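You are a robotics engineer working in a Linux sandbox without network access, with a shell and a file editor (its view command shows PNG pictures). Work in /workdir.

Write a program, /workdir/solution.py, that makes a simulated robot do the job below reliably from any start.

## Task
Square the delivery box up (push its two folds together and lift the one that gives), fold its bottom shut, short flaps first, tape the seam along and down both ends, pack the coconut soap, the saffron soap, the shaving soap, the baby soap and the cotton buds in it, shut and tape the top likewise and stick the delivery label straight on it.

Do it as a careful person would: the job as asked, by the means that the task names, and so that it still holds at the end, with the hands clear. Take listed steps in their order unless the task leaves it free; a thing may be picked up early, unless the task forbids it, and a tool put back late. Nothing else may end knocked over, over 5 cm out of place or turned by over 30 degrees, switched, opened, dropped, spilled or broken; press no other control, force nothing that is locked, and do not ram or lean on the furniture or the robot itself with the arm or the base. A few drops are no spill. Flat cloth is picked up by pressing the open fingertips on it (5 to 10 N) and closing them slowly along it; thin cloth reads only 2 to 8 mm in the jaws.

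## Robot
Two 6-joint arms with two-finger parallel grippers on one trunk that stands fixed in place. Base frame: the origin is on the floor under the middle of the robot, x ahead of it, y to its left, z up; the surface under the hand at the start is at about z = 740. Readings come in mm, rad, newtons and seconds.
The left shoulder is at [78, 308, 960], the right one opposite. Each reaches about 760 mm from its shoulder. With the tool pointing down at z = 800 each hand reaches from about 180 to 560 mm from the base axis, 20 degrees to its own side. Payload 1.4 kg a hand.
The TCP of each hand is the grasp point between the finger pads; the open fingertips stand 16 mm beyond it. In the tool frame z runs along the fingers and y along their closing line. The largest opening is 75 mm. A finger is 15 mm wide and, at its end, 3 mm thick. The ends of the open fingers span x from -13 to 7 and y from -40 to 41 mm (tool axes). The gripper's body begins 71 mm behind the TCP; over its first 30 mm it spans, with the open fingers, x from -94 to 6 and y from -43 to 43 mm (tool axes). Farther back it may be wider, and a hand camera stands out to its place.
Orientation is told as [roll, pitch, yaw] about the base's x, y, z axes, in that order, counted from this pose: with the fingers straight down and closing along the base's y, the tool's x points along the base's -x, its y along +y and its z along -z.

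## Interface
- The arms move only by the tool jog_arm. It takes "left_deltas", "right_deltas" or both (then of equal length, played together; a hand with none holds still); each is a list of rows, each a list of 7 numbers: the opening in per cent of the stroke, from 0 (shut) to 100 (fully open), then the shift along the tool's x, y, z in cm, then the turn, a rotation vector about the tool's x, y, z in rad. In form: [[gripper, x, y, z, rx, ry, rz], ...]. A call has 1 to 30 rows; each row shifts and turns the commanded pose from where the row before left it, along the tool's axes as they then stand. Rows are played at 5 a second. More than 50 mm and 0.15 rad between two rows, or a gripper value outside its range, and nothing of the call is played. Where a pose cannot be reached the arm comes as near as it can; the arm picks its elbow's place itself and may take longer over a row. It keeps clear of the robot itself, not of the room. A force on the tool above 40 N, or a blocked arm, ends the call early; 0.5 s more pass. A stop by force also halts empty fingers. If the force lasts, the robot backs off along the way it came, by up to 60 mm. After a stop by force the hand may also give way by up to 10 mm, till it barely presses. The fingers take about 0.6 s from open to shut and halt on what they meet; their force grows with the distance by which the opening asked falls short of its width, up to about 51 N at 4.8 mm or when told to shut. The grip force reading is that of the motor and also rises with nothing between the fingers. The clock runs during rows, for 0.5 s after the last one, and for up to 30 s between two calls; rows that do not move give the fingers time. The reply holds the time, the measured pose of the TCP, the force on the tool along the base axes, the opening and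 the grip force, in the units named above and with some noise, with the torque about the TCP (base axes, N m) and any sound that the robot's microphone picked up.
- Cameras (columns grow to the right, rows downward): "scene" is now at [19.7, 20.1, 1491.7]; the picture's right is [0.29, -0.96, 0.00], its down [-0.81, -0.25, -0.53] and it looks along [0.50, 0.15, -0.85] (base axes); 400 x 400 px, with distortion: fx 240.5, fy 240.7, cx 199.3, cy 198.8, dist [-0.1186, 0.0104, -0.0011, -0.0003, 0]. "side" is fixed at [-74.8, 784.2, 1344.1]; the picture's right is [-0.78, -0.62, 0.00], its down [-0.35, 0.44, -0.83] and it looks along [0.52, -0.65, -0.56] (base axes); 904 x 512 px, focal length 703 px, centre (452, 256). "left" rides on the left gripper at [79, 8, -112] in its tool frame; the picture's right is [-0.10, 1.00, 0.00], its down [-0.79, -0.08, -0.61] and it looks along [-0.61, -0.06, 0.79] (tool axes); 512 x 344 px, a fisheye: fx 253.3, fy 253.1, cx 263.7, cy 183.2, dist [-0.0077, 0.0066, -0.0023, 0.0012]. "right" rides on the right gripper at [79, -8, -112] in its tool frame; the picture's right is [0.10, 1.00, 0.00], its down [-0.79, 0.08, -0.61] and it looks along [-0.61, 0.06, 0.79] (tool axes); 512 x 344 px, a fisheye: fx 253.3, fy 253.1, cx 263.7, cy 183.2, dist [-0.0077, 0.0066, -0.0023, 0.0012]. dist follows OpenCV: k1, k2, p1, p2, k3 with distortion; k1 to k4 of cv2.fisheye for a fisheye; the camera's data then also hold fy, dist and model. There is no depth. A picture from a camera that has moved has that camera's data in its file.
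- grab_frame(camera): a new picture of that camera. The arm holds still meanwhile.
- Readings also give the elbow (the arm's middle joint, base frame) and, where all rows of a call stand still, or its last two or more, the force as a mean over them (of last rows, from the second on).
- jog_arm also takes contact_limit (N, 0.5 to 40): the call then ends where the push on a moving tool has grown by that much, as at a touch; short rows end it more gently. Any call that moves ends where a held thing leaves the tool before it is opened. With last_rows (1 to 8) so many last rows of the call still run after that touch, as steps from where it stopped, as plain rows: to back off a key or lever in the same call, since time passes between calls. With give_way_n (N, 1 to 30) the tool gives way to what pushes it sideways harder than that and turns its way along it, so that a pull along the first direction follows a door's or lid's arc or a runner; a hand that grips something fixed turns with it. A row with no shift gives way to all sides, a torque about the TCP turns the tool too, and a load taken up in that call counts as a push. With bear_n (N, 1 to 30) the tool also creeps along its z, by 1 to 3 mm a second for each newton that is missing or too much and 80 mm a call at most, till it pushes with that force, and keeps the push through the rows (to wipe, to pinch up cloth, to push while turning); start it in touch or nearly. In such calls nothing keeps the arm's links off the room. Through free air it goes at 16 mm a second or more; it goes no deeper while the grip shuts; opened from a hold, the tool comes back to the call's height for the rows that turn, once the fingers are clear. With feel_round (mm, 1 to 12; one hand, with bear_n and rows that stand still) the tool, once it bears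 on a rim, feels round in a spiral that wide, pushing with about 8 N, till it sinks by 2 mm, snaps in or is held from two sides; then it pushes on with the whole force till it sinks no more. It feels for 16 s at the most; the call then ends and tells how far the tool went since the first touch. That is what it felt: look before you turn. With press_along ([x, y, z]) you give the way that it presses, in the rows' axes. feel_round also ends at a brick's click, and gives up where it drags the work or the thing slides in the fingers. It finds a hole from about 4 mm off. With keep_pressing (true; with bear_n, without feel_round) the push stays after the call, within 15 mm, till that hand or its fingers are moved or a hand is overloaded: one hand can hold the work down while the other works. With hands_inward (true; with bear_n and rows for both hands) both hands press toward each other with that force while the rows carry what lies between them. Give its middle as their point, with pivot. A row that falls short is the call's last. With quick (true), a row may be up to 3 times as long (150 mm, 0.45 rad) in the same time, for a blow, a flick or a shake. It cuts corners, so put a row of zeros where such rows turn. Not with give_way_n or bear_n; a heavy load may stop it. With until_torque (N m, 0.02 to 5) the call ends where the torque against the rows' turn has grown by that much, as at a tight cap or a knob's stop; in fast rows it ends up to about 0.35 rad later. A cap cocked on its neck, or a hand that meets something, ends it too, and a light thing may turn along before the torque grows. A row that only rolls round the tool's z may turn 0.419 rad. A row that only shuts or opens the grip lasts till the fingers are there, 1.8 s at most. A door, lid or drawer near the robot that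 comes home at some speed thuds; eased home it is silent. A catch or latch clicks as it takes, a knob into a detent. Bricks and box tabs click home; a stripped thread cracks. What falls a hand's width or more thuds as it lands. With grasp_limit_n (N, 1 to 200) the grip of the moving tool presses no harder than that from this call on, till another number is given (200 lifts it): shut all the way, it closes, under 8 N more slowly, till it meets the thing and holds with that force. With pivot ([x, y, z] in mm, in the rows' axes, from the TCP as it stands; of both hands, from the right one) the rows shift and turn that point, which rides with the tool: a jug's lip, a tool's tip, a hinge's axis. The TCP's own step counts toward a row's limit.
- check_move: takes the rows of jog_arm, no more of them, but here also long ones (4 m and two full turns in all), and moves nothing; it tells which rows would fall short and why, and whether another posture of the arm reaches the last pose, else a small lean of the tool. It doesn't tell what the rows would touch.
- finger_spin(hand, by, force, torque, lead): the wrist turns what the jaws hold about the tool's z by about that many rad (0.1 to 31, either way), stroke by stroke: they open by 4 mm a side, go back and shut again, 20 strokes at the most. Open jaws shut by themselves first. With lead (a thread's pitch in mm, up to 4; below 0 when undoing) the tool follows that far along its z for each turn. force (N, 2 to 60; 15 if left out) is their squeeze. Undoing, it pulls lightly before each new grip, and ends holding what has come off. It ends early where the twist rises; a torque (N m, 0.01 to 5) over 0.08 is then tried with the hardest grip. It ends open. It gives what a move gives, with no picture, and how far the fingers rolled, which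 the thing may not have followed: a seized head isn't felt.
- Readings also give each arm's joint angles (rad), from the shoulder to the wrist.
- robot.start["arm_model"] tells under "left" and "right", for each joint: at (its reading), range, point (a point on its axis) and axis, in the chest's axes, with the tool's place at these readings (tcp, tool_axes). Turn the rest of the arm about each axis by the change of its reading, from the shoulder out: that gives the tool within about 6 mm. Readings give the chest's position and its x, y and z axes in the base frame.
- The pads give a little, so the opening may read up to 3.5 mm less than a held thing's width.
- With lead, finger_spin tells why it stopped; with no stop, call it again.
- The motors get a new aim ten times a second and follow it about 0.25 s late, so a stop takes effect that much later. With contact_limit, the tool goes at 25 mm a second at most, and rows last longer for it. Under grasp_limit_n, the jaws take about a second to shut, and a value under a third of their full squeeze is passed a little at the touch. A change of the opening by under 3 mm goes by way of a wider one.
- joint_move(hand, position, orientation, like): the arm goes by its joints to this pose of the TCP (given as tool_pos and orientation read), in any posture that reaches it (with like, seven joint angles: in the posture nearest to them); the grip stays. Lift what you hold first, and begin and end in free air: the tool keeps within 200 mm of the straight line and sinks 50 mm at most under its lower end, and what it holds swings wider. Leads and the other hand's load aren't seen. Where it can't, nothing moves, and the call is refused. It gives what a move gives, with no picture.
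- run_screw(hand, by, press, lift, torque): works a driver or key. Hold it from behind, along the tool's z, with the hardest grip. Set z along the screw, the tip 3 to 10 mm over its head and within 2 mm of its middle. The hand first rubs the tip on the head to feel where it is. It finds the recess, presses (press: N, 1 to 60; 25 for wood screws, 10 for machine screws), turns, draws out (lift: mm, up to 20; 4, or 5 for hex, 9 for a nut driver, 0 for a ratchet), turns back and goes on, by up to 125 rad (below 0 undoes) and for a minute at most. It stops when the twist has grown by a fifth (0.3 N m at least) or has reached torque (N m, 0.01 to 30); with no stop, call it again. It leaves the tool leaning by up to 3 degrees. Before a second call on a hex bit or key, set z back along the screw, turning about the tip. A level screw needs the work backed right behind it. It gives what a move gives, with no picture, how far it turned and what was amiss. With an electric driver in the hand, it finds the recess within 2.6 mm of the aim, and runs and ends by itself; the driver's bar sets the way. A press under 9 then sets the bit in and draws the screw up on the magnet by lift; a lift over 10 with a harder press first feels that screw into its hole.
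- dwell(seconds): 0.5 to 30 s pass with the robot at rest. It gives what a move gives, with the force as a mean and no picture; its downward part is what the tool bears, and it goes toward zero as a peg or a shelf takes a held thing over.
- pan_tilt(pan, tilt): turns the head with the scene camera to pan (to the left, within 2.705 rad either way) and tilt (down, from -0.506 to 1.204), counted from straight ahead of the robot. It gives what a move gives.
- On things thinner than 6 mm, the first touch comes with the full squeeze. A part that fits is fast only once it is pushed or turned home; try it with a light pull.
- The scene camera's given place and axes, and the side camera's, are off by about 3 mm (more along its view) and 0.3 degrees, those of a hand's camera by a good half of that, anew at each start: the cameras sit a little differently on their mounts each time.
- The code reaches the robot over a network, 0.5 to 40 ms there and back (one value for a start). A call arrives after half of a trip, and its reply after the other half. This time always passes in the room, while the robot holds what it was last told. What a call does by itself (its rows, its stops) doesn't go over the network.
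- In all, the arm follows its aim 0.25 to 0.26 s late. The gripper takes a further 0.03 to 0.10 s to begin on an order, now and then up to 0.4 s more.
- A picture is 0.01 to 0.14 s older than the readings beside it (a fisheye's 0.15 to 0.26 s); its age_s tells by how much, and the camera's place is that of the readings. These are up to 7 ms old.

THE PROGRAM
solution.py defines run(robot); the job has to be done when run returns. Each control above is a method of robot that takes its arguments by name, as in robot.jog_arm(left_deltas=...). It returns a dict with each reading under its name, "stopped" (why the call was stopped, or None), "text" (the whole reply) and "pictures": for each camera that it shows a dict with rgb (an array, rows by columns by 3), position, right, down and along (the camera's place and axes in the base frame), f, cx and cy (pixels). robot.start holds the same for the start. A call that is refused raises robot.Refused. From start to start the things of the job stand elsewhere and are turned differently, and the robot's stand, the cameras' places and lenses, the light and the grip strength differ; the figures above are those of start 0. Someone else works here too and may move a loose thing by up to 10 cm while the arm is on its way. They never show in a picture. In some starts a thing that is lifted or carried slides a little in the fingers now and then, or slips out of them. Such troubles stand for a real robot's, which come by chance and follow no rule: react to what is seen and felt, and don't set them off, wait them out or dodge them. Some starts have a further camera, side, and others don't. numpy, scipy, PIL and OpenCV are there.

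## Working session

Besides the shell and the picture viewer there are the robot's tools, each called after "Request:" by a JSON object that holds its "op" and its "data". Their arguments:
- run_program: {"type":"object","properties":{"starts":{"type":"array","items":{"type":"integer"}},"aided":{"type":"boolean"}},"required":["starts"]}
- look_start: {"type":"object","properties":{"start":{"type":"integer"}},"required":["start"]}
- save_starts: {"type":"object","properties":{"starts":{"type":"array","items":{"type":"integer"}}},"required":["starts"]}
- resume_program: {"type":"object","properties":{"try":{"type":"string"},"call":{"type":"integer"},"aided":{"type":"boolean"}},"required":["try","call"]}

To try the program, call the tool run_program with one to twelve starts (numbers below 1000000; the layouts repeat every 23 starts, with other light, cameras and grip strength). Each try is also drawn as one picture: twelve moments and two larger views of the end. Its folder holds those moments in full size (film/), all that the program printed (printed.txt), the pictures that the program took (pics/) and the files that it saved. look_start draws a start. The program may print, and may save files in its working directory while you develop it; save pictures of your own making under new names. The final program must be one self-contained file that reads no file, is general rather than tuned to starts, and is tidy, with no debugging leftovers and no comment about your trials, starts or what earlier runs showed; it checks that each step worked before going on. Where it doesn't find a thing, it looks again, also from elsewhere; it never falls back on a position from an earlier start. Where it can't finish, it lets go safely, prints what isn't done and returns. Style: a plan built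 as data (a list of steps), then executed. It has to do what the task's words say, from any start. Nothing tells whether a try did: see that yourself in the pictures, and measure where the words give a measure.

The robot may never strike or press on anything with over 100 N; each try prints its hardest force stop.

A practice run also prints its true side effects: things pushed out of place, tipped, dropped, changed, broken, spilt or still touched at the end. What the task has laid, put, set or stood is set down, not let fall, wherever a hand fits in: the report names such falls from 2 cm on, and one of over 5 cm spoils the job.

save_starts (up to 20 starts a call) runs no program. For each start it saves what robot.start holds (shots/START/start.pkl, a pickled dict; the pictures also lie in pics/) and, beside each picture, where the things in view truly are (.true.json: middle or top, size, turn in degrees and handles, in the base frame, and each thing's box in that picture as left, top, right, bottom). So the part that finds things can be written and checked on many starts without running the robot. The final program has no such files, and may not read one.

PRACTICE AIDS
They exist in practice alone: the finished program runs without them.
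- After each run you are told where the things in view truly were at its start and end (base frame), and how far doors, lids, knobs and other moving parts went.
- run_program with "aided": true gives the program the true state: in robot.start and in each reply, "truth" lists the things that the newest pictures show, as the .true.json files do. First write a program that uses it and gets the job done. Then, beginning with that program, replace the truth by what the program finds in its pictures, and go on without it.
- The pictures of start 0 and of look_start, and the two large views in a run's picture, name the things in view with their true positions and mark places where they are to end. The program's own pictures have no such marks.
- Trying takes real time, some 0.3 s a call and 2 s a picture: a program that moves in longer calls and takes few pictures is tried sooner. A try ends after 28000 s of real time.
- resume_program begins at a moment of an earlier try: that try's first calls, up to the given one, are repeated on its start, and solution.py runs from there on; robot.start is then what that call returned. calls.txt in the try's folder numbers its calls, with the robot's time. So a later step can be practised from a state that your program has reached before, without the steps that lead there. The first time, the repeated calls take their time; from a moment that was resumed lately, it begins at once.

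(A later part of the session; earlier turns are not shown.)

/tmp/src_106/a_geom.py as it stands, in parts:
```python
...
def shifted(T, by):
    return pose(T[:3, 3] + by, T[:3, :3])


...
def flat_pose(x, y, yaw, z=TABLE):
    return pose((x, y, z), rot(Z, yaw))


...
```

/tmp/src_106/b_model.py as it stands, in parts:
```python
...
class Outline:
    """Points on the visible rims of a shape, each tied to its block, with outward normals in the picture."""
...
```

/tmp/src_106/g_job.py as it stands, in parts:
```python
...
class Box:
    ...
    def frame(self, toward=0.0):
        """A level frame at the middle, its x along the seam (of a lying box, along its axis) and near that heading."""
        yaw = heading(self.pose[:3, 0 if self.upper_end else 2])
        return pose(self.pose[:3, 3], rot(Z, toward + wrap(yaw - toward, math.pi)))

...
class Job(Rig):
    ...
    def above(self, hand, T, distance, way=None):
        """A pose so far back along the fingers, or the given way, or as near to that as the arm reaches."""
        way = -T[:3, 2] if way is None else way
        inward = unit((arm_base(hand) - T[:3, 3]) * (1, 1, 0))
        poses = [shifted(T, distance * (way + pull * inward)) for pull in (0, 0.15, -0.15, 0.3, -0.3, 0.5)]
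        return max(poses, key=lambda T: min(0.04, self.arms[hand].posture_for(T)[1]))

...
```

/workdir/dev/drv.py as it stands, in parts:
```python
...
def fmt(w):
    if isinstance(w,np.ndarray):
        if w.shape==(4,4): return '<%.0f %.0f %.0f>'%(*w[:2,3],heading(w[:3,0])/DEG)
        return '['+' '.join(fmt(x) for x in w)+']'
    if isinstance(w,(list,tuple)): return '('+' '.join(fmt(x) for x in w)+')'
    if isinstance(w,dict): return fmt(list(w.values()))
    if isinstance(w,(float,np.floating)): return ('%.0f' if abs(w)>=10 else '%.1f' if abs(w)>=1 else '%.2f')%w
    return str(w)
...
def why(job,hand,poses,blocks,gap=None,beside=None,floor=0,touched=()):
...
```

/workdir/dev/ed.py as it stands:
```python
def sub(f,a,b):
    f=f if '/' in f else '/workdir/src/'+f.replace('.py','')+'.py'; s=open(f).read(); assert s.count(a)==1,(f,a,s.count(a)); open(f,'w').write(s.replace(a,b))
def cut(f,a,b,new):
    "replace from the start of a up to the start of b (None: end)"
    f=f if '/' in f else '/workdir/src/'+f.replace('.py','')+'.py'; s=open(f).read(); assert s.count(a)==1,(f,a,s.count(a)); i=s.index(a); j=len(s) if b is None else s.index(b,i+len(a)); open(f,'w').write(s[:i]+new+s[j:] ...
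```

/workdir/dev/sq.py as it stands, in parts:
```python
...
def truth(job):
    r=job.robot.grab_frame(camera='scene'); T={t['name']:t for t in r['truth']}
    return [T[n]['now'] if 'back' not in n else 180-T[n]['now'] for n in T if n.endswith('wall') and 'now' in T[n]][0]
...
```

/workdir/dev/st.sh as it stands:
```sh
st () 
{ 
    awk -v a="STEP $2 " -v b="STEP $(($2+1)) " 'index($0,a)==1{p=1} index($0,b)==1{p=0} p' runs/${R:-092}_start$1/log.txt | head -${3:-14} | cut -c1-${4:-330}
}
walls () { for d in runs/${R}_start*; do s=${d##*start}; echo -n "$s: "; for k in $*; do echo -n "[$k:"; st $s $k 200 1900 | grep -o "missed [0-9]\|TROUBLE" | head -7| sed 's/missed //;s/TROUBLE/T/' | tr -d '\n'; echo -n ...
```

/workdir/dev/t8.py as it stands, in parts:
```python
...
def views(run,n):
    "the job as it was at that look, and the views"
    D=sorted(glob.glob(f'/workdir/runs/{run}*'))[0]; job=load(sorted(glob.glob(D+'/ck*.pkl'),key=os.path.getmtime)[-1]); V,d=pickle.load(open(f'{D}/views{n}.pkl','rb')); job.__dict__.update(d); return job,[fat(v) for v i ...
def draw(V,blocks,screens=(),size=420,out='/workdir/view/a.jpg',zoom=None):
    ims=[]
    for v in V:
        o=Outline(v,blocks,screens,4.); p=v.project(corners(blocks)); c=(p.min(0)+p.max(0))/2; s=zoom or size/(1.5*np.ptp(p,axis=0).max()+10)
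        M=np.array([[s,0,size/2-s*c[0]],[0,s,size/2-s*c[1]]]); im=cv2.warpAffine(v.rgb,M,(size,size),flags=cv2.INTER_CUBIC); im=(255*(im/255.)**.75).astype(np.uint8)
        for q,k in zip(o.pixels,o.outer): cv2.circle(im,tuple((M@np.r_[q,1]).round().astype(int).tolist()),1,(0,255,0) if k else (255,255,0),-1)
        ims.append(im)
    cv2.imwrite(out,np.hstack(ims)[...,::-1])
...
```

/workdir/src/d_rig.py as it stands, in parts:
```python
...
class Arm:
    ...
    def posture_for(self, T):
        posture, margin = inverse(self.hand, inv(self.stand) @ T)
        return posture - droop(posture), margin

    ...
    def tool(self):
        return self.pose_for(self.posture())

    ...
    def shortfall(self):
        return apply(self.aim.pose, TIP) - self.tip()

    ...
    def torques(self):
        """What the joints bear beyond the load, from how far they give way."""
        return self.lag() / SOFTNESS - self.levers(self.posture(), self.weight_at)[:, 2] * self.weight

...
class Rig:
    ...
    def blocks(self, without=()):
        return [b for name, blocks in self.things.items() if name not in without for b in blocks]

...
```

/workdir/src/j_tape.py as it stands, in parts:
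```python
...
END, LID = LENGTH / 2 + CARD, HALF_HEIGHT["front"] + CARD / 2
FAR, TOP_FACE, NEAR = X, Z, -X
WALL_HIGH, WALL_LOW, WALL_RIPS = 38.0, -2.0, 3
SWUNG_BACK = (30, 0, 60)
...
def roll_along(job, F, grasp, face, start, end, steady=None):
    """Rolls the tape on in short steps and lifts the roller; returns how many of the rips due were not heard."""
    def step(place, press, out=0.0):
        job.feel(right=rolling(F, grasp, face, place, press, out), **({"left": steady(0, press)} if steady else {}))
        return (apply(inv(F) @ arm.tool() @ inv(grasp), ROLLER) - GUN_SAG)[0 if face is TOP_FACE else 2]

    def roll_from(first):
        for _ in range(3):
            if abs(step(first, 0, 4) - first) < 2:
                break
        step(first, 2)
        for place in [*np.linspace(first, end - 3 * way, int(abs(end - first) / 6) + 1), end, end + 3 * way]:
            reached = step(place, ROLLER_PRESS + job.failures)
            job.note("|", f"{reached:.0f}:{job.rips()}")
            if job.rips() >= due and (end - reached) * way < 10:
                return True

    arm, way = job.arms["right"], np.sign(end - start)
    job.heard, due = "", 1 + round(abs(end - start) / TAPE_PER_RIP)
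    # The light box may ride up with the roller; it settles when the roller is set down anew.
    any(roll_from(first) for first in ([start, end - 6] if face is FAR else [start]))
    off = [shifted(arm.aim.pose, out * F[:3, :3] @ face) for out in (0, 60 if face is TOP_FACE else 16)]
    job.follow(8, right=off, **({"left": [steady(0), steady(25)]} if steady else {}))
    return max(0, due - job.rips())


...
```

```bash
cd /workdir; sed -n 1,219p src/l_plan.py; tail -n 5 /tmp/dry[12].txt | cut -c1-300
```

```text
from k_label import *

# ----------------------------------------------------------------------------------------------
# Choosing where on the bench each part of the job is done
# ----------------------------------------------------------------------------------------------

ON_FLAPS, ON_BOTTOM = Z * (HALF_HEIGHT["front"] + FLAP), Z * LID


def squaring_needs(job, F, _):
    pitch = squaring_pitch(job, F)
    stages = [at_folds(F, pitch, 0, 0, 0, 0, 8), at_folds(F, pitch, *GIVING[0]), at_folds(F, pitch, *OPENING[-1])]
    return [(hand, aims, SKID_GAPS[hand], None) for hand, aims in both(stages).items()]


def laying_needs(job, F, _):
    T = shifted(F, Z * (WIDTH / 2 + 10))
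    stages = [at_walls(USUAL_HOLD, T, END + out) for out in (0, 20)]
    return [(hand, aims, STROKE, None) for hand, aims in both(stages).items()]


def standing_needs(job, F, height):
    stages = [at_walls(USUAL_HOLD, shifted(F, ON_FLAPS) @ pose(R=rot(Z, -SQUARE) @ rot(Y, SQUARE)), END + 20)]
    needs = [(hand, aims, STROKE, None) for hand, aims in both(stages).items()]
    return needs + folding_needs(shifted(F, height), SHORT, (-22, 117))


def folding_needs(F, sides, folds):
    return [(hand, [on_flap(H, fold) for fold in folds], 50, None) for hand, H in facing_hinges(F, sides).items()]


def taping_needs(job, F, height):
    F = shifted(F, height)
    spots = ((FAR, WALL_LOW, 0, 9), (FAR, LID + 20, 0, 10), (NEAR, *SWUNG_BACK), (NEAR, WALL_LOW, 0, 20))
    needs = [("right", [rolling(F, GUN_GRASP, *spot) for spot in spots], 24, carried_balls(job, "gun", GUN_GRASP)),
             ("left", [holding_flaps(F, vec(-55, -10, 30), 0, FLAP_PRESS)], 30, None)]
    needs += [(hand, [under_hinge(H, 22)], 50, None) for hand, H in facing_hinges(F, LONG).items()]
    return needs + folding_needs(F, LONG, (-22, 90))


def packing_needs(job, F, _):
    poses = [np.matmul(*in_slot(shifted(F, BOX_FLOOR * Z), size_of(job, name), slot)) for name, slot in SLOTS.items()]
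    return [("left", [Aim(shifted(T, rise * Z)) for T in poses for rise in (0, 85)], 40, None)]


# For each station: what the hands need there, half the floor that the box takes (along x and y), how much of that
# may overhang the bench, and the best and the farthest allowed x, y and yaw.
STATIONS = {
    "taping": (taping_needs, (135, 80), 40, (440, 110, 0), (90, 110, 12)),
    "folding": (standing_needs, (125, 125), 55, (400, 80, 90), (110, 130, 10)),
    "packing": (packing_needs, (125, 125), 65, (400, 110, 70), (110, 140, 30)),
    "laying": (laying_needs, (125, 110), 45, (400, 100, 0), (130, 150, 15)),
    "squaring": (squaring_needs, (122, 171), 35, (400, 100, 0), (170, 170, 25)),
}
ROUND = ("squaring", "laying", "folding", "taping", "packing", "folding")


def floor_taken(F, half, height=250):
    return [block(F, (-half[0], -half[1], 20), (half[0], half[1], height))]


def choose_station(job, name):
    needs, half, overhang, best, span = STATIONS[name]
    solids = job.blocks(["box", "table", *GOODS])
    goods = [lattice(job.things[good], 30) for good in GOODS if good in job.places]
    now, right = job.box.frame(), job.arms["right"]
    lean = gun_lean(job, job.gun_home, GUN_GRASP, 60, job.blocks(["table", "box", "gun", *GOODS]))[1]
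    at_gun = right.body(right.posture_for(leaning(job.gun_home, GUN_GRASP, lean, lean))[0], 48)

    def score(values, floor):
        F = flat_pose(values[0], values[1], values[2] * DEG)
        taken = floor_taken(F, half, 150)
        points = lattice(taken, 45)
        cost = np.abs(values - best) @ (0.02, 0.02, 0.1) + sum(block_distance(taken, good).min() < 15 for good in goods)
        cost += 0.05 * max(0, 350 - job.clutter(F[None, :3, 3])[0])
        if name == "squaring":
            cost += 0.03 * np.linalg.norm((F - now)[:2, 3]) + 5 * apart(F, now)[1]
        worst = min(16, block_distance(solids, points).min(), job.clutter(points).min(), job.ground.inside(points).min() + overhang + 16)
        if name == "taping":
            worst = min(worst, (block_distance(floor_taken(F, (END, WIDTH / 2), 215), at_gun[0]) - at_gun[1]).min() - 10)
        for height in (ON_BOTTOM, ON_FLAPS):
            for hand, aims, gap, carried in needs(job, F, height) if worst - cost > floor else ():
                if worst - cost > floor:
                    job.arms[hand].carry(balls=carried)
                    worst = min(worst, job.ease(hand, aims, solids, gap, None, floor + cost, FIXED["table"]))
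                    job.arms[hand].carry()
        return worst - cost

    seeds = [best, (*now[:2, 3], heading(now[:3, 0]) / DEG)]
    ease, values = best_choice(score, vec(*best) - span, vec(*best) + span, seeds, 250, 15.5)
    job.note("station", name, ease, values)
    job.stations[name] = flat_pose(values[0], values[1], values[2] * DEG)


def plan_stations(job):
    """Chooses the stations, and maps how far each spot of the bench lies from all that they need till the box is packed."""
    low = np.zeros(FLOOR.shape[:2], np.uint8)
    for name, (needs, half, *_) in STATIONS.items():
        choose_station(job, name)
        for hand, aims, gap, carried in needs(job, job.stations[name], ON_FLAPS):
            arm = job.arms[hand]
            arm.carry(balls=carried)
            centres, radii = arm.body(np.array([arm.posture_for(aim.pose)[0] for aim in aims]), gap)
            for centre, radius in zip(centres.reshape(-1, 3), np.tile(radii, len(aims))):
                if centre[2] - radius < TABLE + 62:
                    cell = ((centre - FLOOR[0, 0]) / CELL).round().astype(int)
                    cv2.circle(low, (int(cell[1]), int(cell[0])), round(radius / CELL), 1, -1)
            arm.carry()
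        low |= block_distance(floor_taken(job.stations[name], half), FLOOR + 30 * Z) < 0
    for first, second in zip(ROUND, ROUND[1:]):
        for centre in np.linspace(job.stations[first][:3, 3], job.stations[second][:3, 3], 5):
            low |= np.linalg.norm(FLOOR - centre, axis=-1) < 130
    job.spare_map = CELL * ndimage.distance_transform_edt(low == 0) - 10


def make_room(job):
    """Moves the packets that stand where the box or the hands will be, and sees that the gun is within reach."""
    for name in sorted(GOODS, key=lambda name: -job.places.get(name, HERE)[1, 3]):
        if name not in job.places or job.spare(lattice(job.things[name])).min() < -6 * job.failures:
            move_packet(job, name)
    draw_gun_near(job)


# ----------------------------------------------------------------------------------------------
# The steps
# ----------------------------------------------------------------------------------------------

def square_box(job):
    for _ in range(3):
        job.see_box()
        if job.box.corner > 72 * DEG:
            return
        if job.box.corner < 10 * DEG:
            slide_flat_box(job, job.stations["squaring"])
        square_up(job, job.stations["laying"])
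    raise Trouble("the box does not stay open")


def turn_up(job, end, station):
    """Rolls the box over till that end is up."""
    while job.box.upper_end != end:
        tip_forward(job, job.stations[station])
        job.see_box(rigid=end == TOP)


def fold_short_flaps(job):
    F = bring_box(job, job.stations["folding"])
    fold_flaps(job, facing_hinges(F, SHORT), *((117, 7, 20, 75) if job.packed else (145, 7, 12, 86)))
    if see_flaps(job)[0].min() < 60:
        raise Trouble("a short flap does not stay down")


def tuck_short_flaps(job):
    """Over the goods the short flaps cannot be bent far enough to stay level, so a long flap is laid on them."""
    trap_short_flaps(job, bring_box(job, job.stations["folding"]))
    if see_flaps(job)[1].max() < 22:
        raise Trouble("the long flap does not stay over the short ones")


def fold_long_flaps(job):
    front_toward = SIDE[max(SIDE, key=lambda hand: label_approach(job, hand)[0])] * Y if job.packed else None
    hinges = facing_hinges(bring_box(job, job.stations["taping"], front_toward), LONG)
    folds = {hand: job.box.flaps[job.box.flap_at(H)] / DEG for hand, H in hinges.items()}
    if abs(folds["left"] - folds["right"]) > 20:
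        fold_flaps(job, hinges, 70, 14, 10, 38, backing=max(folds, key=folds.get))
        see_flaps(job)
    fold_flaps(job, facing_hinges(job.box.frame(), LONG), 90, 14, 20, 53)
    if see_flaps(job)[1].min() < 38:
        raise Trouble("a long flap does not stay down")


def stand_clear(job):
    job.travel(**PARKED)


def taping_steps(end):
    return [(f"tape the {end} seam down its far end", tape_end, FAR),
            (f"tape the {end} flaps shut", tape_flaps_shut),
            (f"tape the {end} seam all along", tape_seam),
            (f"tape the {end} seam down its near end", tape_end, NEAR),
            ("lay the tape gun down", lay_gun_down)]


PLAN = [
    ("find the things", survey),
    ("choose where to work", plan_stations),
    ("make room", make_room),
    ("square the box up", square_box),
    ("stand the box bottom up", turn_up, BOTTOM, "folding"),
    ("fold the bottom's short flaps", fold_short_flaps),
    ("fold the bottom's long flaps", fold_long_flaps),
    *taping_steps("bottom"),
    ("turn the box over", turn_up, TOP, "taping"),
    *[(f"pack the {name}", pack, name) for name in SLOTS],
    ("fold the top's short flaps", fold_short_flaps),
    ("tuck the top's short flaps under", tuck_short_flaps),
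    ("fold the top's long flaps", fold_long_flaps),
    *taping_steps("top"),
    ("put the tape gun back", put_gun_back),
    ("stick the label on", stick_label),
    ("check the label", check_label),
    ("take the hands clear", stand_clear),
]


def let_go(job):
    """Takes the pushes off, opens the fingers that carry nothing, and draws the hands back."""
    for hand, arm in job.arms.items():
        if hand in job.held and job.held[hand][0] != "label" and arm.gap < 10:
            del job.held[hand]
            arm.carry()
    job.follow(**{hand: arm.tool() for hand, arm in job.arms.items()})
    for hand, arm in job.arms.items():
        if hand not in job.held and arm.opening < arm.gap - 0.8:
            job.grip(**{hand: min(STROKE, arm.gap + 14)})
        if job.room(hand, arm.posture(), job.blocks()).min() < 12:
            job.follow(6, **{hand: job.above(hand, arm.aim.pose, 40, Z if hand in job.held else None)})


==> /tmp/dry1.txt <==

==> /tmp/dry2.txt <==
```

```bash
cd /workdir; cat > /tmp/e.py <<'E'
from ed import *
sub('src/l_plan.py','spots = ((FAR, WALL_LOW, 0, 9), (FAR, LID + 20, 0, 10), (NEAR, *SWUNG_BACK), (NEAR, WALL_LOW, 0, 20))','spots = ((FAR, WALL_LOW, 0, 9), (FAR, WALL_HIGH, 0, 18), (FAR, LID + 20, 0, 10), (NEAR, *SWUNG_BACK), (NEAR, WALL_LOW, 0, 20))')
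sub('src/j_tape.py','off = [shifted(arm.aim.pose, out * F[:3, :3] @ face) for out in (0, 60 if face is TOP_FACE else 16)]','off = [job.above("right", arm.aim.pose, out, F[:3, :3] @ face) for out in (0, 60 if face is TOP_FACE else 16)]')
E
dev/py /tmp/e.py; . dev/st.sh; R=107; st 32 2 30 260; cat src/i_goods.py
```

```text
STEP 2 call 62 t 117: make room 
   62 move coconut soap left 10 [-1.0 0.00 0.00 0.00] 7.7 <261 267 84> 
   62 move coconut soap right 9.1 [0.22 -0.26 -22 -0.00] 7.4 <244 242 -107> 
   65 close look coconut soap 0.95 (1.6 0.02) | err [0 1] 0 
   70 close look coconut soap 0.95 (0.82 0.00) | err [-1 1] 0 
   74 close look coconut soap 0.89 (0.33 0.00) | err [-1 1] 0 
   79 hold coconut soap 0.96 [0.64 -0.28 -1.8] [-0.51 0.15 -0.33] [0.00 0.00 0.00] | [0.03 1.4 -0.12] | [-0.78 0.40 -0.32] | [0.45 0.70 0.56] | [0.31 -0.67 0.25] 
   88 move baby soap left 10 [-1.0 0.00 0.00 0.00] 7.8 <480 269 59> 
   88 move baby soap right 6.6 [0.32 33 -0.58 0.27] -27 <230 -259 -105> 
   91 close look baby soap 0.94 (0.31 0.02) | err [1 1] 0 
   95 close look baby soap 0.95 (0.39 0.01) | err [1 0] 0 
   99 close look baby soap 0.87 (0.44 0.01) | err [1 0] 1 
   104 hold baby soap 1.0 [0.98 -0.01 -3.3] [-0.31 0.33 -0.02] [0.00 0.00 0.00] | [0.71 1.1 0.10] | [0.52 0.61 0.83] | [-0.02 -0.31 0.08] | [0.74 1.1 -0.92] 
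   114 move saffron soap left 10 [-1.0 0.00 0.00 0.00] 6.7 <552 260 90> 
   114 move saffron soap right 8.8 [0.76 0.02 -29 0.05] -6.1 <531 -70 -119> 
   117 close look saffron soap 0.93 (1.9 0.00) | err [0 0] 0 
   121 close look saffron soap 0.94 (0.33 0.00) | err [0 0] 1 
   125 close look saffron soap 0.92 (0.46 0.00) | err [0 1] 0 
   130 hold saffron soap 1.0 [0.14 -0.43 -2.8] [-0.41 0.26 -0.94] [0.00 0.00 0.00] | [3.0 0.48 3.4] | [-1.4 -0.08 -0.35] | [-0.46 0.76 -0.37] | [-1.4 0.61 -1.1] 
   140 move cotton buds left 10 [1.0 0.00 0.00 0.00] 0.43 <228 383 -99> 
   140 move cotton buds right 7.4 [0.77 17 -22 0.37] -6.5 <536 -71 -120> 
   143 close look cotton buds 0.93 (0.48 0.01) | err [1 0] 1 
   148 close look cotton buds 0.93 (0.35 0.00) | err [1 0] 1 
   153 close look cotton buds 0.83 (1.5 0.00) | err [1 2] 1 
   158 hold cotton buds 0.96 [-1.2 -0.32 -4.2] [0.42 -1.2 -0.47] [0.00 0.00 0.00] | [0.55 0.05 -0.07] | [-1.4 -0.52 -0.44] | [1.2 -0.17 0.52] | [0.16 -0.96 -0.67] 
   167 move shaving soap left 9.4 [0.69 0.14 -15 -0.03] -15 <383 263 169> 
   167 move shaving soap right 9.2 [0.56 0.02 -20 -0.09] -1.0 <549 -94 -101> 
   170 close look shaving soap 0.90 (3.7 0.01) | err [3 3] 0 
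   175 close look shaving soap 0.91 (3.7 0.00) | err [7 2] 1 
   180 close look shaving soap 0.79 (7.9 0.01) | err [14 7] 0 
from h_box import *

# ----------------------------------------------------------------------------------------------
# Picking things up and setting them down
# ----------------------------------------------------------------------------------------------

# Where each packet goes in the box (x, y, yaw, lean about its length), and how it is held (shift, tilt):
# the hand fits in only with its camera toward an end wall and tilted up.
SLOTS = {
    "coconut soap": (50, 31, 0, 7, 3, 2),
    "saffron soap": (50, -31, 0, -8, 4, 4),
    "shaving soap": (-45, -31, 180, 13, -5, 16),
    "baby soap": (52, 0, 0, 0, 8, 8),
    "cotton buds": (-50, 28, 180, -6, 4, 4),
}
BOX_FLOOR = 2 * CARD
PACKET_GRIP, FARTHEST_SLIDE = 22, 20.0
PARTING = pose((61, 0, 29), aimed(math.pi, -7 * DEG)) @ pose(-TIP)
HOLD_DOUBT = vec(0.004, 0, 0.004, 0, 0.3, 0)


def size_of(job, name):
    return 2 * job.kinds[name].seen[0][1]


def carried_balls(job, name, grasp):
    """Balls in the tool frame that stand for a held thing; grasp is the tool's pose in the thing's frame."""
    solid = placed(inv(grasp), job.kinds[name].solid)
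    points = np.unique(lattice([(T, np.maximum(half - 10, 0)) for T, half in solid], 32).round(), axis=0)
    return np.c_[points, np.full(len(points), min(13, 3 + min(half.min() for _, half in solid)))]


def hold(job, hand, name, grasp, weight, centre):
    slides = (0, FARTHEST_SLIDE) if name in GOODS else (0,)
    balls = np.vstack([carried_balls(job, name, shifted(grasp, slide * Z)) for slide in slides])
    job.arms[hand].carry(weight, apply(inv(grasp), centre), balls)
    job.held[hand] = name, grasp
    job.things.pop(name, None)
    job.places.pop(name, None)


def look_anew(job, name):
    """Finds a thing that is not where it was; a packet may have tipped over."""
    job.things.pop(name, None)
    job.places.pop(name, None)
    views, kinds = job.watch_box(), None
    job.travel(**PARKED)
    if name in GOODS:
        colour, (length, width, height) = GOODS[name]
        kinds = [packet(colour, size) for size in ((length, width, height), (length, height, width), (height, width, length))]
    job.locate(name, job.look("scene") + views[1:], kinds)


def still_there(job, hand, name):
    """Looks at a thing from close by, corrects its place, and tells whether it has stayed near that."""
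    expected = job.places.pop(name)
    seen, score = job.kinds[name].refine(job.look(hand), expected, job.blocks([name]), (12, 6, 3))
    job.note("close look", name, score, apart(seen, expected))
    if score > 0.38:
        job.put(name, seen)
    return name in job.places and max(vec(*apart(seen, expected)) / (8, 9 * DEG)) < 1


def reach_for(job, name, choose):
    """Brings the open fingers round a thing, watching it on the way; returns the hand and the rest of the choice."""
    for _ in range(5):
        if name not in job.places:
            look_anew(job, name)
        hand, approach, gap, *rest = choose()
        start = job.above(hand, job.places[name] @ approach, 85)
        job.make_way(hand, [start, job.places[name] @ approach])
        job.open_to(**{hand: STROKE})
        job.travel(**{hand: start})
        for distance in (36, 0):
            if not still_there(job, hand, name):
                break
            job.open_to(**{hand: gap})
            job.arrive(**{hand: job.above(hand, job.places[name] @ approach, distance)})
        else:
            if still_there(job, hand, name):
                return hand, *rest
        job.follow(**{hand: start})
    raise Trouble(f"the {name} is not to be found twice in one place")


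def set_down(job, hand, T, gap, rise=45):
    """Lowers the held thing to the pose T unless it meets something, lets go of it and draws the hand up."""
    arm, (name, grasp) = job.arms[hand], job.held[hand]
    job.arrive(**{hand: job.above(hand, T @ grasp, 60, Z)})
    for height in (36, 18, 5, 3):
        job.feel(8, GENTLE, **{hand: job.above(hand, T @ grasp, height, Z)})
        job.note("|", -arm.shortfall())
        if arm.gap < 10:
            raise Trouble(f"the {name} slipped out of the fingers")
        if arm.shortfall()[2] < -9:
            job.follow(**{hand: job.above(hand, T @ grasp, 60, Z)})
            raise Trouble(f"the {name} met something on its way down")
    arm.carry()
    job.follow(3, **{hand: Aim(T @ grasp, -Z, trim=arm.aim.trim)})
    job.grip(**{hand: gap})
    del job.held[hand]
    job.put(name, flat_pose(*T[:2, 3], heading(T[:3, 0])))
    job.follow(**{hand: job.above(hand, arm.aim.pose, rise, Z)})


def packet_grasp(size, shift, tilt, depth=14.0):
    return pose((shift, 0, size[2] - depth), aimed(math.pi, -tilt * DEG)) @ pose(-TIP)


def packet_approach(size, grasp, about, lean):
    """The grasp from either end, and leaning about the packet's length; the packet comes round as the jaws shut."""
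    return pose(R=rot(Z, math.pi * (about > 0))) @ turn_about(grasp[:3, 3] - 8 * Z, X, lean * DEG) @ grasp


def ease_of_picking(job, hand, name, T, floor=-np.inf):
    """How comfortably the hand comes down to the pose T and goes up again; the box is given a wider berth."""
    blocks = job.blocks([name, "box"]) + [(middle, half + 10 * abs(job.box.upper_end)) for middle, half in job.box.blocks]
    ease = job.ease(hand, [T, T @ pose((0, 0, -40))], blocks, min(STROKE, size_of(job, name)[1] + 16), floor=floor)
    if ease <= floor:
        return ease
    return min(ease, job.ease(hand, [job.above(hand, T, 85), job.above(hand, T, 65, Z)], blocks, STROKE) + 4)


def best_approach(job, hand, name, place, grasp):
    options = [(packet_approach(size_of(job, name), grasp, about, lean), abs(lean))
               for lean in (0, -9, 9, -18, 18) for about in (0, 1)]
    best = -np.inf, None
    for approach, lean in options:
        ease = min(8, ease_of_picking(job, hand, name, place @ approach, best[0])) - lean / 6
        best = max(best, (ease, approach), key=merit)
        if ease == 8:
            break
    return best


def lift_packet(job, hand, name, grasp):
    size, arm = size_of(job, name), job.arms[hand]
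    job.grip(PACKET_GRIP, **{hand: 0})
    if not min(size) - 6 < arm.gap < size[1] + 14:
        del job.places[name]
        raise Trouble(f"the fingers missed the {name}")
    if arm.gap < size[1] - 4.5 and abs(arm.gap - size[2]) < 4:
        job.kinds[name] = packet(job.kinds[name].colour, size[[0, 2, 1]])
    hold(job, hand, name, grasp, 0.8, Z * size[2] / 2)
    job.follow(**{hand: job.above(hand, arm.aim.pose, 65, Z)})


def move_packet(job, name):
    """Sets a packet down out of the way, where it is easy to take for packing."""
    def choose():
        size, options = size_of(job, name), []

        def grasps(values):
            grasp = packet_grasp(size, values[3], values[2], min(size[2] - 14, 20 + 0.25 * abs(values[1])))
            return packet_approach(size, grasp, *values[:2]), grasp

        def score(values, floor):
            ease = ease_of_picking(job, hand, name, job.places[name] @ grasps(values)[0], floor)
            return min(10, 3 * ease) - np.abs(values[1:]) @ (0.1, 0.04, 0.1)

        for hand in SIDE:
            ease, values = best_choice(score, (-1, -42, -50, -12), (1, 42, 20, 12), [(-1, 0, 0, 0), (1, 0, 0, 0)], 300, 9.5)
            if ease > -4:
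                worth, spot = parking_spot(job, hand, name, grasps(values)[1])
                options.append((ease + worth, hand, grasps(values)[0], min(STROKE, size[1] + 18 + abs(values[1]) / 2),
                                grasps(values)[1], spot))
                job.note("move", name, hand, ease, values, worth, spot)
        options = [option for option in options if option[-1] is not None]
        if not options:
            raise Trouble(f"the {name} cannot be moved to a free place")
        return max(options, key=merit)[1:]

    hand, grasp, spot = reach_for(job, name, choose)
    lift_packet(job, hand, name, grasp)
    put_aside(job, hand, spot)


def put_aside(job, hand, spot):
    name, grasp = job.held[hand]
    if spot is None:
        raise Trouble(f"the bench has no free place for the {name}")
    job.travel(**{hand: job.above(hand, spot @ grasp, 65, Z)})
    see_hanging(job, hand, job.look(hand))
    set_down(job, hand, spot, min(STROKE, size_of(job, name)[1] + 16))


def parking_spot(job, hand, name, grasp):
    """The best free place for a packet, and its worth; till the packing begins, it should be out of the work's way."""
    def slack(points):
        return np.min([job.clutter(points) - 14, block_distance(blocks, points) - 20, job.ground.inside(points) - 15,
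                       block_distance(blocks, points + 50 * Z) - 20, job.ground.litter(points) - 9, spare(points) + 18], axis=0)

    def spare(points):
        return job.spare(points) + 1000 * (job.box.upper_end == TOP)

    size, blocks = size_of(job, name), job.blocks([name, "table"])
    middles = job.random.uniform((180, -420, TABLE + 12), (680, 640, TABLE + 12), (80000, 3))
    middles = middles[slack(middles) > size[1] / 2 - 2]
    yaws = job.random.uniform(-math.pi, math.pi, len(middles))
    rims = lattice([(HERE, size * (0.5, 0.5, 0))], 25)[::2] @ turns(Z, yaws).transpose(0, 2, 1) + middles[:, None]
    slacks, best = slack(rims).min(1), (-np.inf, None)
    for index in np.flatnonzero(slacks > 0)[:1200]:
        spot, outside = flat_pose(*middles[index, :2], yaws[index]), spare(rims[index]).min() - 5
        worth = 1.3 * min(0, outside) - abs(min(slacks[index], outside) - 6) / 12
        worth -= apart(spot, job.places.get(name, job.arms[hand].reading))[0] / 150
        worth -= max(0, np.linalg.norm((spot[:3, 3] - arm_base("left"))[:2]) - 500) / 25
        if worth + 8 > best[0]:
            ease = min(8, ease_of_picking(job, hand, name, spot @ grasp, 3))
            if ease > 3 and worth + ease > best[0]:
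                for_box = packet_grasp(size, *SLOTS[name][4:])
                ease = min(ease, max(-20, best_approach(job, "left", name, spot, for_box)[0]))
                best = max(best, (worth + ease, spot), key=merit)
    return best


# ----------------------------------------------------------------------------------------------
# Packing
# ----------------------------------------------------------------------------------------------

def packing_frame(job):
    """A level frame on the middle of the box's floor."""
    F = job.box.frame(heading(job.stations["packing"][:3, 0]))
    return shifted(F, Z * (TABLE + BOX_FLOOR - F[2, 3]))


def in_slot(F, size, slot):
    """The packet's pose in the slot, and the grasp for it."""
    x, y, yaw, lean, shift, tilt = slot
    T = flat_pose(x, y, yaw * DEG, size[1] / 2 * abs(math.sin(lean * DEG))) @ pose(R=rot(X, lean * DEG))
    return F @ T, packet_grasp(size, shift, tilt)


def way_out(job, T):
    """Poses that take the left hand from T straight up out of the box."""
    return [job.eased("left", shifted(T, rise * Z)) for rise in (60, 85, 125, 180)]


def ease_of_slot(job, name, slot, floor=-np.inf):
    F, size = packing_frame(job), size_of(job, name)
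    T, grasp = in_slot(F, size, slot)
    blocks = job.box.blocks + [part for other in job.packed for part in job.things[other]]
    body = lattice(placed(shifted(T, 12 * Z), job.kinds[name].solid), 20)
    to_walls = vec(LENGTH, WIDTH) / 2 - np.abs(apply(inv(F), body)[:, :2])
    worst = min(block_distance(blocks, body).min(), to_walls.min())
    if worst <= floor:
        return worst
    poses = [shifted(T, rise * Z) @ grasp for rise in (0, 14, 60, 85)]
    return min(worst, 2 + job.ease("left", poses, blocks, size[1] + 4, floor=floor))


def note_packed(job, name):
    job.kinds[name] = packet(GOODS[name][0], size_of(job, name), BOX_FLOOR)
    job.packed[name] = inv(job.box.pose) @ job.places.pop(name)


def look_into_box(job):
    job.open_to(left=STROKE)
    job.travel(left=way_out(job, packing_frame(job) @ PARTING)[-1])
    see_packed(job, job.look("scene", *SIDE))


def widen_gap(job, name):
    """Where two packets flank the slot closely, opens the jaws between them, which pushes them to the walls."""
    F = packing_frame(job)
    spots = {other: apply(inv(F), corners(job.things[other])) for other in job.packed}
    flanks = sorted((spot[:, 1].mean(), other) for other, spot in spots.items() if abs(spot[:, 0].mean() - SLOTS[name][0]) < 30)
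    if len(flanks) != 2:
        return
    low, high = spots[flanks[0][1]][:, 1].max(), spots[flanks[1][1]][:, 1].min()
    job.note("gap", low, high)
    if not 8 < high - low < size_of(job, name)[1] + 24:
        return
    T = F @ pose(Y * (low + high) / 2) @ PARTING
    job.open_to(left=0)
    job.travel(left=way_out(job, T)[-1])
    job.follow(left=way_out(job, T)[::-1])
    job.arrive(left=shifted(T, 30 * Z))
    job.feel(most=GENTLE, left=shifted(T, 8 * Z))
    if job.arms["left"].shortfall()[2] > -8:
        T = F @ PARTING
        job.arrive(left=T)
        for gap in range(8, 57, 8):
            job.grip(left=gap)
        job.grip(left=20)
        for y, other in flanks:
            shift = math.copysign(35 + size_of(job, other)[1] / 2, y) - y
            job.packed[other] = inv(job.box.pose) @ shifted(job.box.pose @ job.packed[other], shift * F[:3, 1])
    job.follow(15, left=way_out(job, T))
    look_into_box(job)


def pack(job, name):
    """Sets a packet into its slot, or as near to that as the packets before it allow."""
    def score(slot, floor):
        ease = ease_of_slot(job, name, slot, floor)
        return min(6, ease, 5 * ease) - np.abs(slot - SLOTS[name]).sum() / 12

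    def choose():
        for least in (2 * (job.failures < 2), 0, 0):
            size = size_of(job, name)
            ease, slot = best_choice(score, (-75, -55, -30, -18, 16 - size[0] / 2, 0), (75, 55, 210, 18, size[0] / 2 - 16, 32),
                                     [SLOTS[name], *SLOTS.values()], 500, 5)
            picking, approach = best_approach(job, "left", name, job.places[name], packet_grasp(size, *slot[4:]))
            job.note("slot", ease, picking, slot)
            if ease_of_slot(job, name, slot) < -3:
                raise Trouble(f"the box has no room for the {name}")
            if picking > least:
                return "left", approach, min(STROKE, size[1] + 20), slot
            move_packet(job, name)
        raise Trouble(f"the {name} cannot be held so that it goes into the box")

    if name not in job.places and name not in job.packed:
        look_anew(job, name)
    if name in job.places and (np.abs((inv(job.box.pose) @ job.places[name])[:2, 3]) < vec(LENGTH, WIDTH) / 2).all():
        note_packed(job, name)
    bring_box(job, job.stations["packing"])
    if job.failures:
        look_into_box(job)
    if name in job.packed:
        return
    widen_gap(job, name)
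    slot = reach_for(job, name, choose)[1]
    size = size_of(job, name)
    T, grasp = in_slot(packing_frame(job), size, slot)
    lift_packet(job, "left", name, grasp)
    job.travel(left=way_out(job, T @ grasp)[-1])
    views = job.look("scene", *SIDE)
    job.see_box(views, rigid=True)
    T, grasp = in_slot(packing_frame(job), size, slot)[0], see_hanging(job, "left", views[1:])
    job.follow(left=way_out(job, T @ grasp)[::-1])
    set_down(job, "left", T, size[1] + 8, 22)
    note_packed(job, name)
    job.follow(15, left=way_out(job, T @ grasp))
    job.grip(left=STROKE)
    see_packed(job, job.look("scene", *SIDE))


def see_packed(job, views):
    """Finds how the packets now stand in the box."""
    job.see_box(views, rigid=True)
    for name, T in job.packed.items():
        seen, score = job.kinds[name].refine(views, job.box.pose @ T, job.blocks([name]), (9, 5, 3))
        job.note("packed", name, score, apart(seen, job.box.pose @ T), inv(job.box.frame(1.2)) @ seen)
        if score > 0.4:
            job.packed[name] = inv(job.box.pose) @ seen
    job.put_box(job.box)


def see_hold(job, hand, views):
    """Finds how the held thing has slid and turned between the pads, and returns the grasp as it now is."""
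    name, grasp = job.held[hand]
    kind, tool = job.kinds[name], job.arms[hand].tool()
    seats = [view.pose for view in views]

    def slid(values):
        return pose(values[:3], rot(values[3:6], 1)) @ inv(grasp)

    def shape(values):
        return placed(tool @ slid(values), kind.seen)

    def cameras(values):
        return [T if view.camera == hand else shifted(T, values[6:]) for view, T in zip(views, seats)]

    seeds = [vec(x, 0, z, 0, turn * DEG, 0) for turn in range(-21, 22, 7) for x in (-14, -7, 0, 7, 14)
             for z in (-7, 0, 7, 14, 21)]
    start = max(seeds, key=lambda seed: contrast(views, shape(seed), kind.colour)[0] - np.abs(seed) @ HOLD_DOUBT)
    values, share = settle(views, shape, np.r_[start, 0, 0, 0], vec(3, 0.5, 3, 0.02, 0.08, 0.02, 1, 1, 1), kind.colour,
                           (), (12, 6, 3), cameras)
    job.note("hold", name, share, values[:3], values[3:6] / DEG, values[6:])
    if share > (0.25 if name == "gun" else 0.4):
        job.held[hand] = name, inv(slid(values))
    return job.held[hand][1]


def see_hanging(job, hand, views):
    """Shifts the planned grasp so that the held packet's foot comes down where it should, however it has slid."""
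    name, grasp = job.held[hand]
    hanging = corners(placed(grasp @ inv(see_hold(job, hand, views)), job.kinds[name].solid))
    job.held[hand] = name, shifted(grasp, -vec(*hanging.mean(0)[:2], hanging[:, 2].min()))
    return job.held[hand][1]
```

```bash
cd /workdir; . dev/st.sh; R=107; st 32 2 60 260 | tail -n 14; cat dev/t8.py | head -50; ls runs/107_start32/*.pkl | tail -n 22 | xargs -n1 basename | tr '\n' ' '; cat /tmp/dry[12].txt | cut -c1-200
```

```text
   140 move cotton buds right 7.4 [0.77 17 -22 0.37] -6.5 <536 -71 -120> 
   143 close look cotton buds 0.93 (0.48 0.01) | err [1 0] 1 
   148 close look cotton buds 0.93 (0.35 0.00) | err [1 0] 1 
   153 close look cotton buds 0.83 (1.5 0.00) | err [1 2] 1 
   158 hold cotton buds 0.96 [-1.2 -0.32 -4.2] [0.42 -1.2 -0.47] [0.00 0.00 0.00] | [0.55 0.05 -0.07] | [-1.4 -0.52 -0.44] | [1.2 -0.17 0.52] | [0.16 -0.96 -0.67] 
   167 move shaving soap left 9.4 [0.69 0.14 -15 -0.03] -15 <383 263 169> 
   167 move shaving soap right 9.2 [0.56 0.02 -20 -0.09] -1.0 <549 -94 -101> 
   170 close look shaving soap 0.90 (3.7 0.01) | err [3 3] 0 
   175 close look shaving soap 0.91 (3.7 0.00) | err [7 2] 1 
   180 close look shaving soap 0.79 (7.9 0.01) | err [14 7] 0 
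   185 hold shaving soap 1.0 [-6.6 0.04 -2.3] [0.04 -0.61 -0.22] [0.00 0.00 0.00] | [4.1 1.3 11] 
   189 TROUBLE the shaving soap met something on its way down make_room:120 move_packet:175 put_aside:184 set_down:97 
   191 TROUBLE the bench has no free place for the shaving soap recover:225 put_aside:181 
FAILED step 2 call 191: Trouble('the bench has no free place for the shaving soap') attempt:234 recover:225 put_aside:181 
"""offline: stations and make_room plans on the surveyed layouts"""
import sys; sys.path.insert(0,'/workdir/dev')
import drv; from drv import *
drv.log=say
class Fake: start=pickle.load(open('/workdir/shots/4/start.pkl','rb'))
def fake(k):
    P,G,A=pickle.load(open(f'/tmp/sc{k}.pkl','rb')); job=XJob(Fake); job.truth={}; job.ground=G; job.things['room']=G.beyond
    for n,T in P.items(): job.put(n,T) if n!='box' else job.put_box(Box(T@LYING,FLAT))
    return job
if __name__=='__main__':
  for k in eval(sys.argv[1]):
    job=fake(k); t=time.time(); job.note=lambda *w:print(*map(fmt,w[1:]),end=' | '); print(k,fmt(job.box.frame()),end=' '); plan_stations(job); label_approach(job)
    print([n[:3] for n in GOODS if job.spare(lattice(job.things[n])).min()<0],round(time.time()-t))
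def load(f):
    job=XJob(Fake); job.__dict__.update(pickle.load(open(glob.glob(f)[0],'rb'))); job.truth={}; return job
def views(run,n):
    "the job as it was at that look, and the views"
    D=sorted(glob.glob(f'/workdir/runs/{run}*'))[0]; job=load(sorted(glob.glob(D+'/ck*.pkl'),key=os.path.getmtime)[-1]); V,d=pickle.load(open(f'{D}/views{n}.pkl','rb')); job.__dict__.update(d); return job,[fat(v) for v in V]
def draw(V,blocks,screens=(),size=420,out='/workdir/view/a.jpg',zoom=None):
    ims=[]
    for v in V:
        o=Outline(v,blocks,screens,4.); p=v.project(corners(blocks)); c=(p.min(0)+p.max(0))/2; s=zoom or size/(1.5*np.ptp(p,axis=0).max()+10)
        M=np.array([[s,0,size/2-s*c[0]],[0,s,size/2-s*c[1]]]); im=cv2.warpAffine(v.rgb,M,(size,size),flags=cv2.INTER_CUBIC); im=(255*(im/255.)**.75).astype(np.uint8)
        for q,k in zip(o.pixels,o.outer): cv2.circle(im,tuple((M@np.r_[q,1]).round().astype(int).tolist()),1,(0,255,0) if k else (255,255,0),-1)
        ims.append(im)
    cv2.imwrite(out,np.hstack(ims)[...,::-1])
def face_pics(job,V,face,scale=2):
    F=job.box.frame(); ims=[]
    a,b=np.meshgrid(np.arange(120,-120,-1/scale) if face=='top' else np.arange(70,-50,-1/scale),np.arange(60,-60,-1/scale),indexing='ij')
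    P=np.dstack([a,b,0*a+LID] if face=='top' else [0*a+(END if face=='far' else -END),b,a])
    for v in V:
        p=v.project(apply(F,P)); im=sample(v.rgb,p).copy(); im[~v.usable(p)]//=2; ims.append((255*(im/255.)**.75).astype(np.uint8))
    return ims
views29.pkl views3.pkl views32.pkl views35.pkl views38.pkl views41.pkl views44.pkl views47.pkl views50.pkl views53.pkl views55.pkl views58.pkl views6.pkl views61.pkl views65.pkl views70.pkl views74.pkl views79.pkl views9.pkl views91.pkl views95.pkl views99.pkl 
```

```bash
cd /workdir; cat > /tmp/s2.py <<'E'
from t8 import *
ims=[]
for n in (170,180,185):
    job,V=views('107_start32',n); ims.append(V[0].rgb)
job,V=views('107_start32',185)
print({k:fmt(v) for k,v in job.places.items()},fmt(job.box.frame()),{k:fmt(v) for k,v in job.stations.items()})
f=sorted(glob.glob('runs/107_start32/film/*'))[-3:]; print(f)
im=cv2.imread([x for x in sorted(glob.glob('runs/107_start32/film/*')) if x.endswith('png')][-1])[...,::-1]
im=cv2.resize(im[:268],(512,344))
cv2.imwrite('view/a.jpg',np.vstack([np.hstack(ims[:2]),np.hstack([ims[2],im])])[...,::-1])
name,grasp=job.held['right']; spot=flat_pose(549,-94,-101*DEG)
print(why(job,'right',[job.above('right',spot@grasp,h,Z) for h in (65,60,36,18,0)],job.blocks()))
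for h in (65,60,36,18): print(job.above('right',spot@grasp,h,Z)[:3,3].round(), job.arms['right'].posture_for(job.above('right',spot@grasp,h,Z))[0].round(2))
print(JOINT_LOW,JOINT_HIGH,job.arms['right'].zeros)
E
dev/py /tmp/s2.py
```

```text
{'board': '<597 49 -0>', 'feeder': '<314 -306 -24>', 'gun': '<576 -278 -68>', 'coconut soap': '<261 267 84>', 'baby soap': '<480 269 59>', 'saffron soap': '<552 260 90>', 'cotton buds': '<228 383 -99>'} <329 -1 12> {'taping': '<441 87 -6>', 'folding': '<344 -37 90>', 'packing': '<380 -15 64>', 'laying': '<353 79 1>', 'squaring': '<336 16 5>'}
['runs/107_start32/film/09_237s.png', 'runs/107_start32/film/10_277s.png', 'runs/107_start32/film/11_327s.png']
r 28:gun/87 27:gun/87 13:table/87 -5:table/87 -23:table/87
[548. -99. 840.] [ 0.38  0.97  0.96  1.03  0.3  -0.97]
[548. -99. 835.] [ 0.38  0.97  0.98  1.01  0.3  -0.97]
[548. -99. 811.] [ 0.38  0.99  1.03  0.93  0.3  -0.97]
[548. -99. 793.] [ 0.38  1.01  1.07  0.88  0.3  -0.97]
[-2.58  -1.535  0.035 -1.535 -1.535 -2.059] [2.58  2.059 3.054 1.535 1.535 2.059] [-0.00028196  0.01932307 -0.00483848  0.08740791 -0.00437054  0.04435216]
```

View /workdir/view/a.jpg

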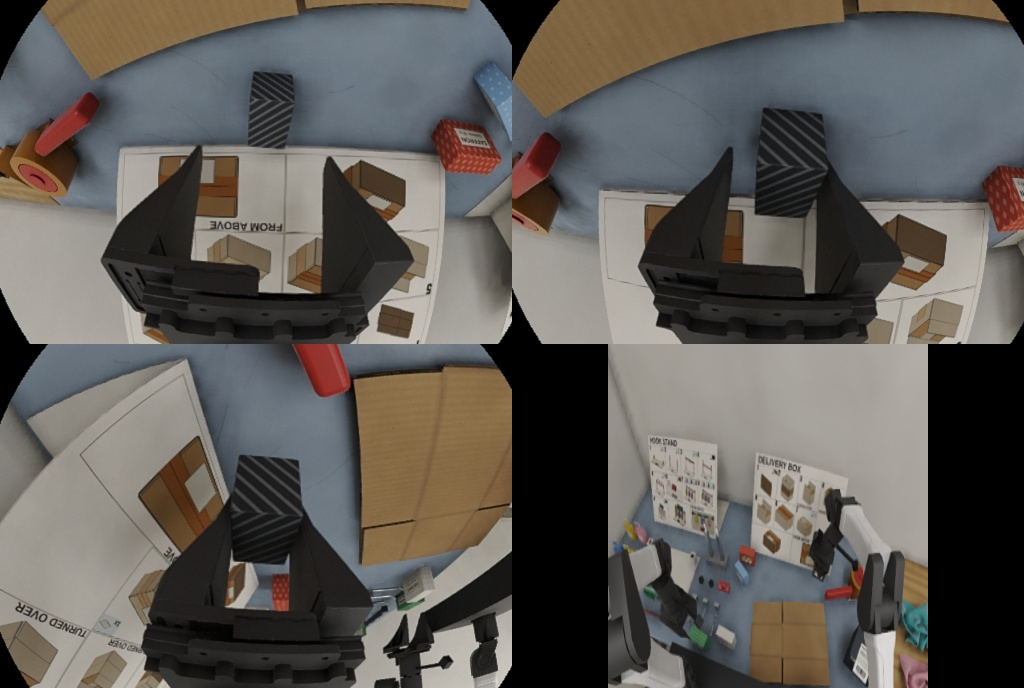

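```bash
cd /workdir; cat > /tmp/s2.py <<'E'
from t8 import *
for n in (170,175,180,185):
    job,V=views('107_start32',n); A=job.arms['right']
    print(n,{k:(t['centre'],t['yaw']) for k,t in job.truth.items() if 'shaving' in k or 'board' in k or 'card' in k or 'sheet' in k},fmt(A.shortfall()),fmt(A.torques()),fmt(A.tip()),fmt(job.off))
    print('   ',why(job,'right',[A.tool()],job.things['board']))
print(list(job.truth))
print(job.kinds['board'].solid)
job,V=views('107_start32',180); V2=views('107_start32',185)[1]
draw(V+V2,job.things['board'][:1]+job.things['shaving soap'],size=500,zoom=1)
E
dev/py /tmp/s2.py; grep -A12 "^STEP 0" runs/107_start32/log.txt | cut -c1-150;  cat /tmp/dry[12].txt | cut -c1-200
```

```text
170 {'shaving soap': ([527.0, 27.0, 760.0], 174.0)} [-0.36 1.6 0.90] [0.26 -0.66 1.0 -0.11 -0.01 0.01] [501 32 839] [1.7 3.2 -0.00]
    r 9:reach
175 {'shaving soap': ([527.0, 27.0, 760.0], 174.0)} [-0.80 -0.15 2.2] [-0.00 -0.57 1.1 -0.05 -0.04 -0.01] [521 35 792] [1.7 3.2 -0.00]
    r 6:reach
180 {'shaving soap': ([527.0, 27.0, 760.0], 174.0)} [-0.23 1.8 1.4] [-0.23 1.2 -1.4 0.09 0.08 -0.04] [536 31 759] [1.7 3.2 -0.00]
    r 0:reach
185 {'shaving soap': ([546.0, -93.0, 827.0], -101.0)} [1.3 0.05 1.7] [-0.15 -0.31 0.07 -0.04 0.03 0.00] [548 -94 823] [1.7 3.2 -0.00]
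    r 30:reach
['delivery box', 'coconut soap', 'delivery box inside', 'saffron soap', 'shaving soap', 'baby soap', 'cotton buds', 'delivery label', 'display hook', 'delivery box right top flap', 'delivery box back top flap', 'delivery box leaflet', 'thumb nut', 'red price ticket']
[(array([[  0.8571673 ,   0.        ,   0.51503807,  78.54146219],
       [  0.        ,   1.        ,   0.        ,   0.        ],
       [ -0.51503807,   0.        ,   0.8571673 , 127.80253799],
       [  0.        ,   0.        ,   0.        ,   1.        ]]), array([  1.5, 210. , 150. ])), (array([[ 1. ,  0. ,  0. , 92.5],
       [ 0. ,  1. ,  0. ,  0. ],
       [ 0. ,  0. ,  1. ,  3. ],
       [ 0. ,  0. ,  0. ,  1. ]]), array([ 77.5, 210. ,   3. ]))]
STEP 0 call 0 t 0: find the things | err [0 0 0] 
   29 box 0.94 [0 0 0 2] | err [0 0 0] 
   29 left 0.94 [-0.32 1.1 -0.56 -0.61 1.4 -2.1] 
   55 box 0.94 [0 0 0 2] | err [0 0 0] 
   55 right 0.80 [-0.02 1.1 -0.28 5.0 -0.25 2.5] 
   62 feeder 0.83 <314 -306 -24> 
   62 gun 0.94 <576 -278 -68> 
   62 coconut soap 0.84 <276 246 73> 
   62 saffron soap 0.79 <365 234 80> 
   62 shaving soap 0.85 <530 31 -6> 
   62 baby soap 0.80 <468 238 143> 
   62 cotton buds 0.90 <538 118 97> 
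   cpu 29 
2 ok calls 557 pics 153 t 1142 cpu 162 {'heave': 10}
5 ok calls 590 pics 156 t 1160 cpu 97 {'heave': 39}
```

```bash
cd /workdir; cat > /tmp/s2.py <<'E'
from t8 import *
for n in (3,170,180,185):
    job,V=views('107_start32',n); t=job.truth.get('delivery box leaflet'); print(n,t and {k:t[k] for k in t if k in('centre','size','yaw','tilt','foot_top_z')})
print(job.things['board'][0][0][:3,3])
job,V=views('107_start32',180); V2=views('107_start32',185)[1]; V0=views('107_start32',170)[1]
ims=[]
for v in V0+V+V2:
    im=v.rgb.copy()
    for B in (job.things['board'][:1],job.things['shaving soap'],job.box.blocks):
        o=Outline(v,B,(),4.)
        for q in o.pixels: cv2.circle(im,tuple(q.round().astype(int).tolist()),1,(0,255,0),-1)
    ims.append(im)
cv2.imwrite('view/a.jpg',np.hstack(ims)[...,::-1])
E
dev/py /tmp/s2.py; cat /tmp/dry2.txt | cut -c1-200
```

```text
3 None
170 {'centre': [689.0, 45.0, 873.0], 'size': [420.0, 193.0, 265.0], 'yaw': -90.0, 'tilt': 0, 'foot_top_z': [740.0, 1005.0]}
180 {'centre': [689.0, 45.0, 873.0], 'size': [420.0, 193.0, 265.0], 'yaw': -90.0, 'tilt': 0, 'foot_top_z': [740.0, 1005.0]}
185 {'centre': [689.0, 45.0, 873.0], 'size': [420.0, 193.0, 265.0], 'yaw': -90.0, 'tilt': 0, 'foot_top_z': [740.0, 1005.0]}
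[675.73079927  48.77650981 867.80253799]
```

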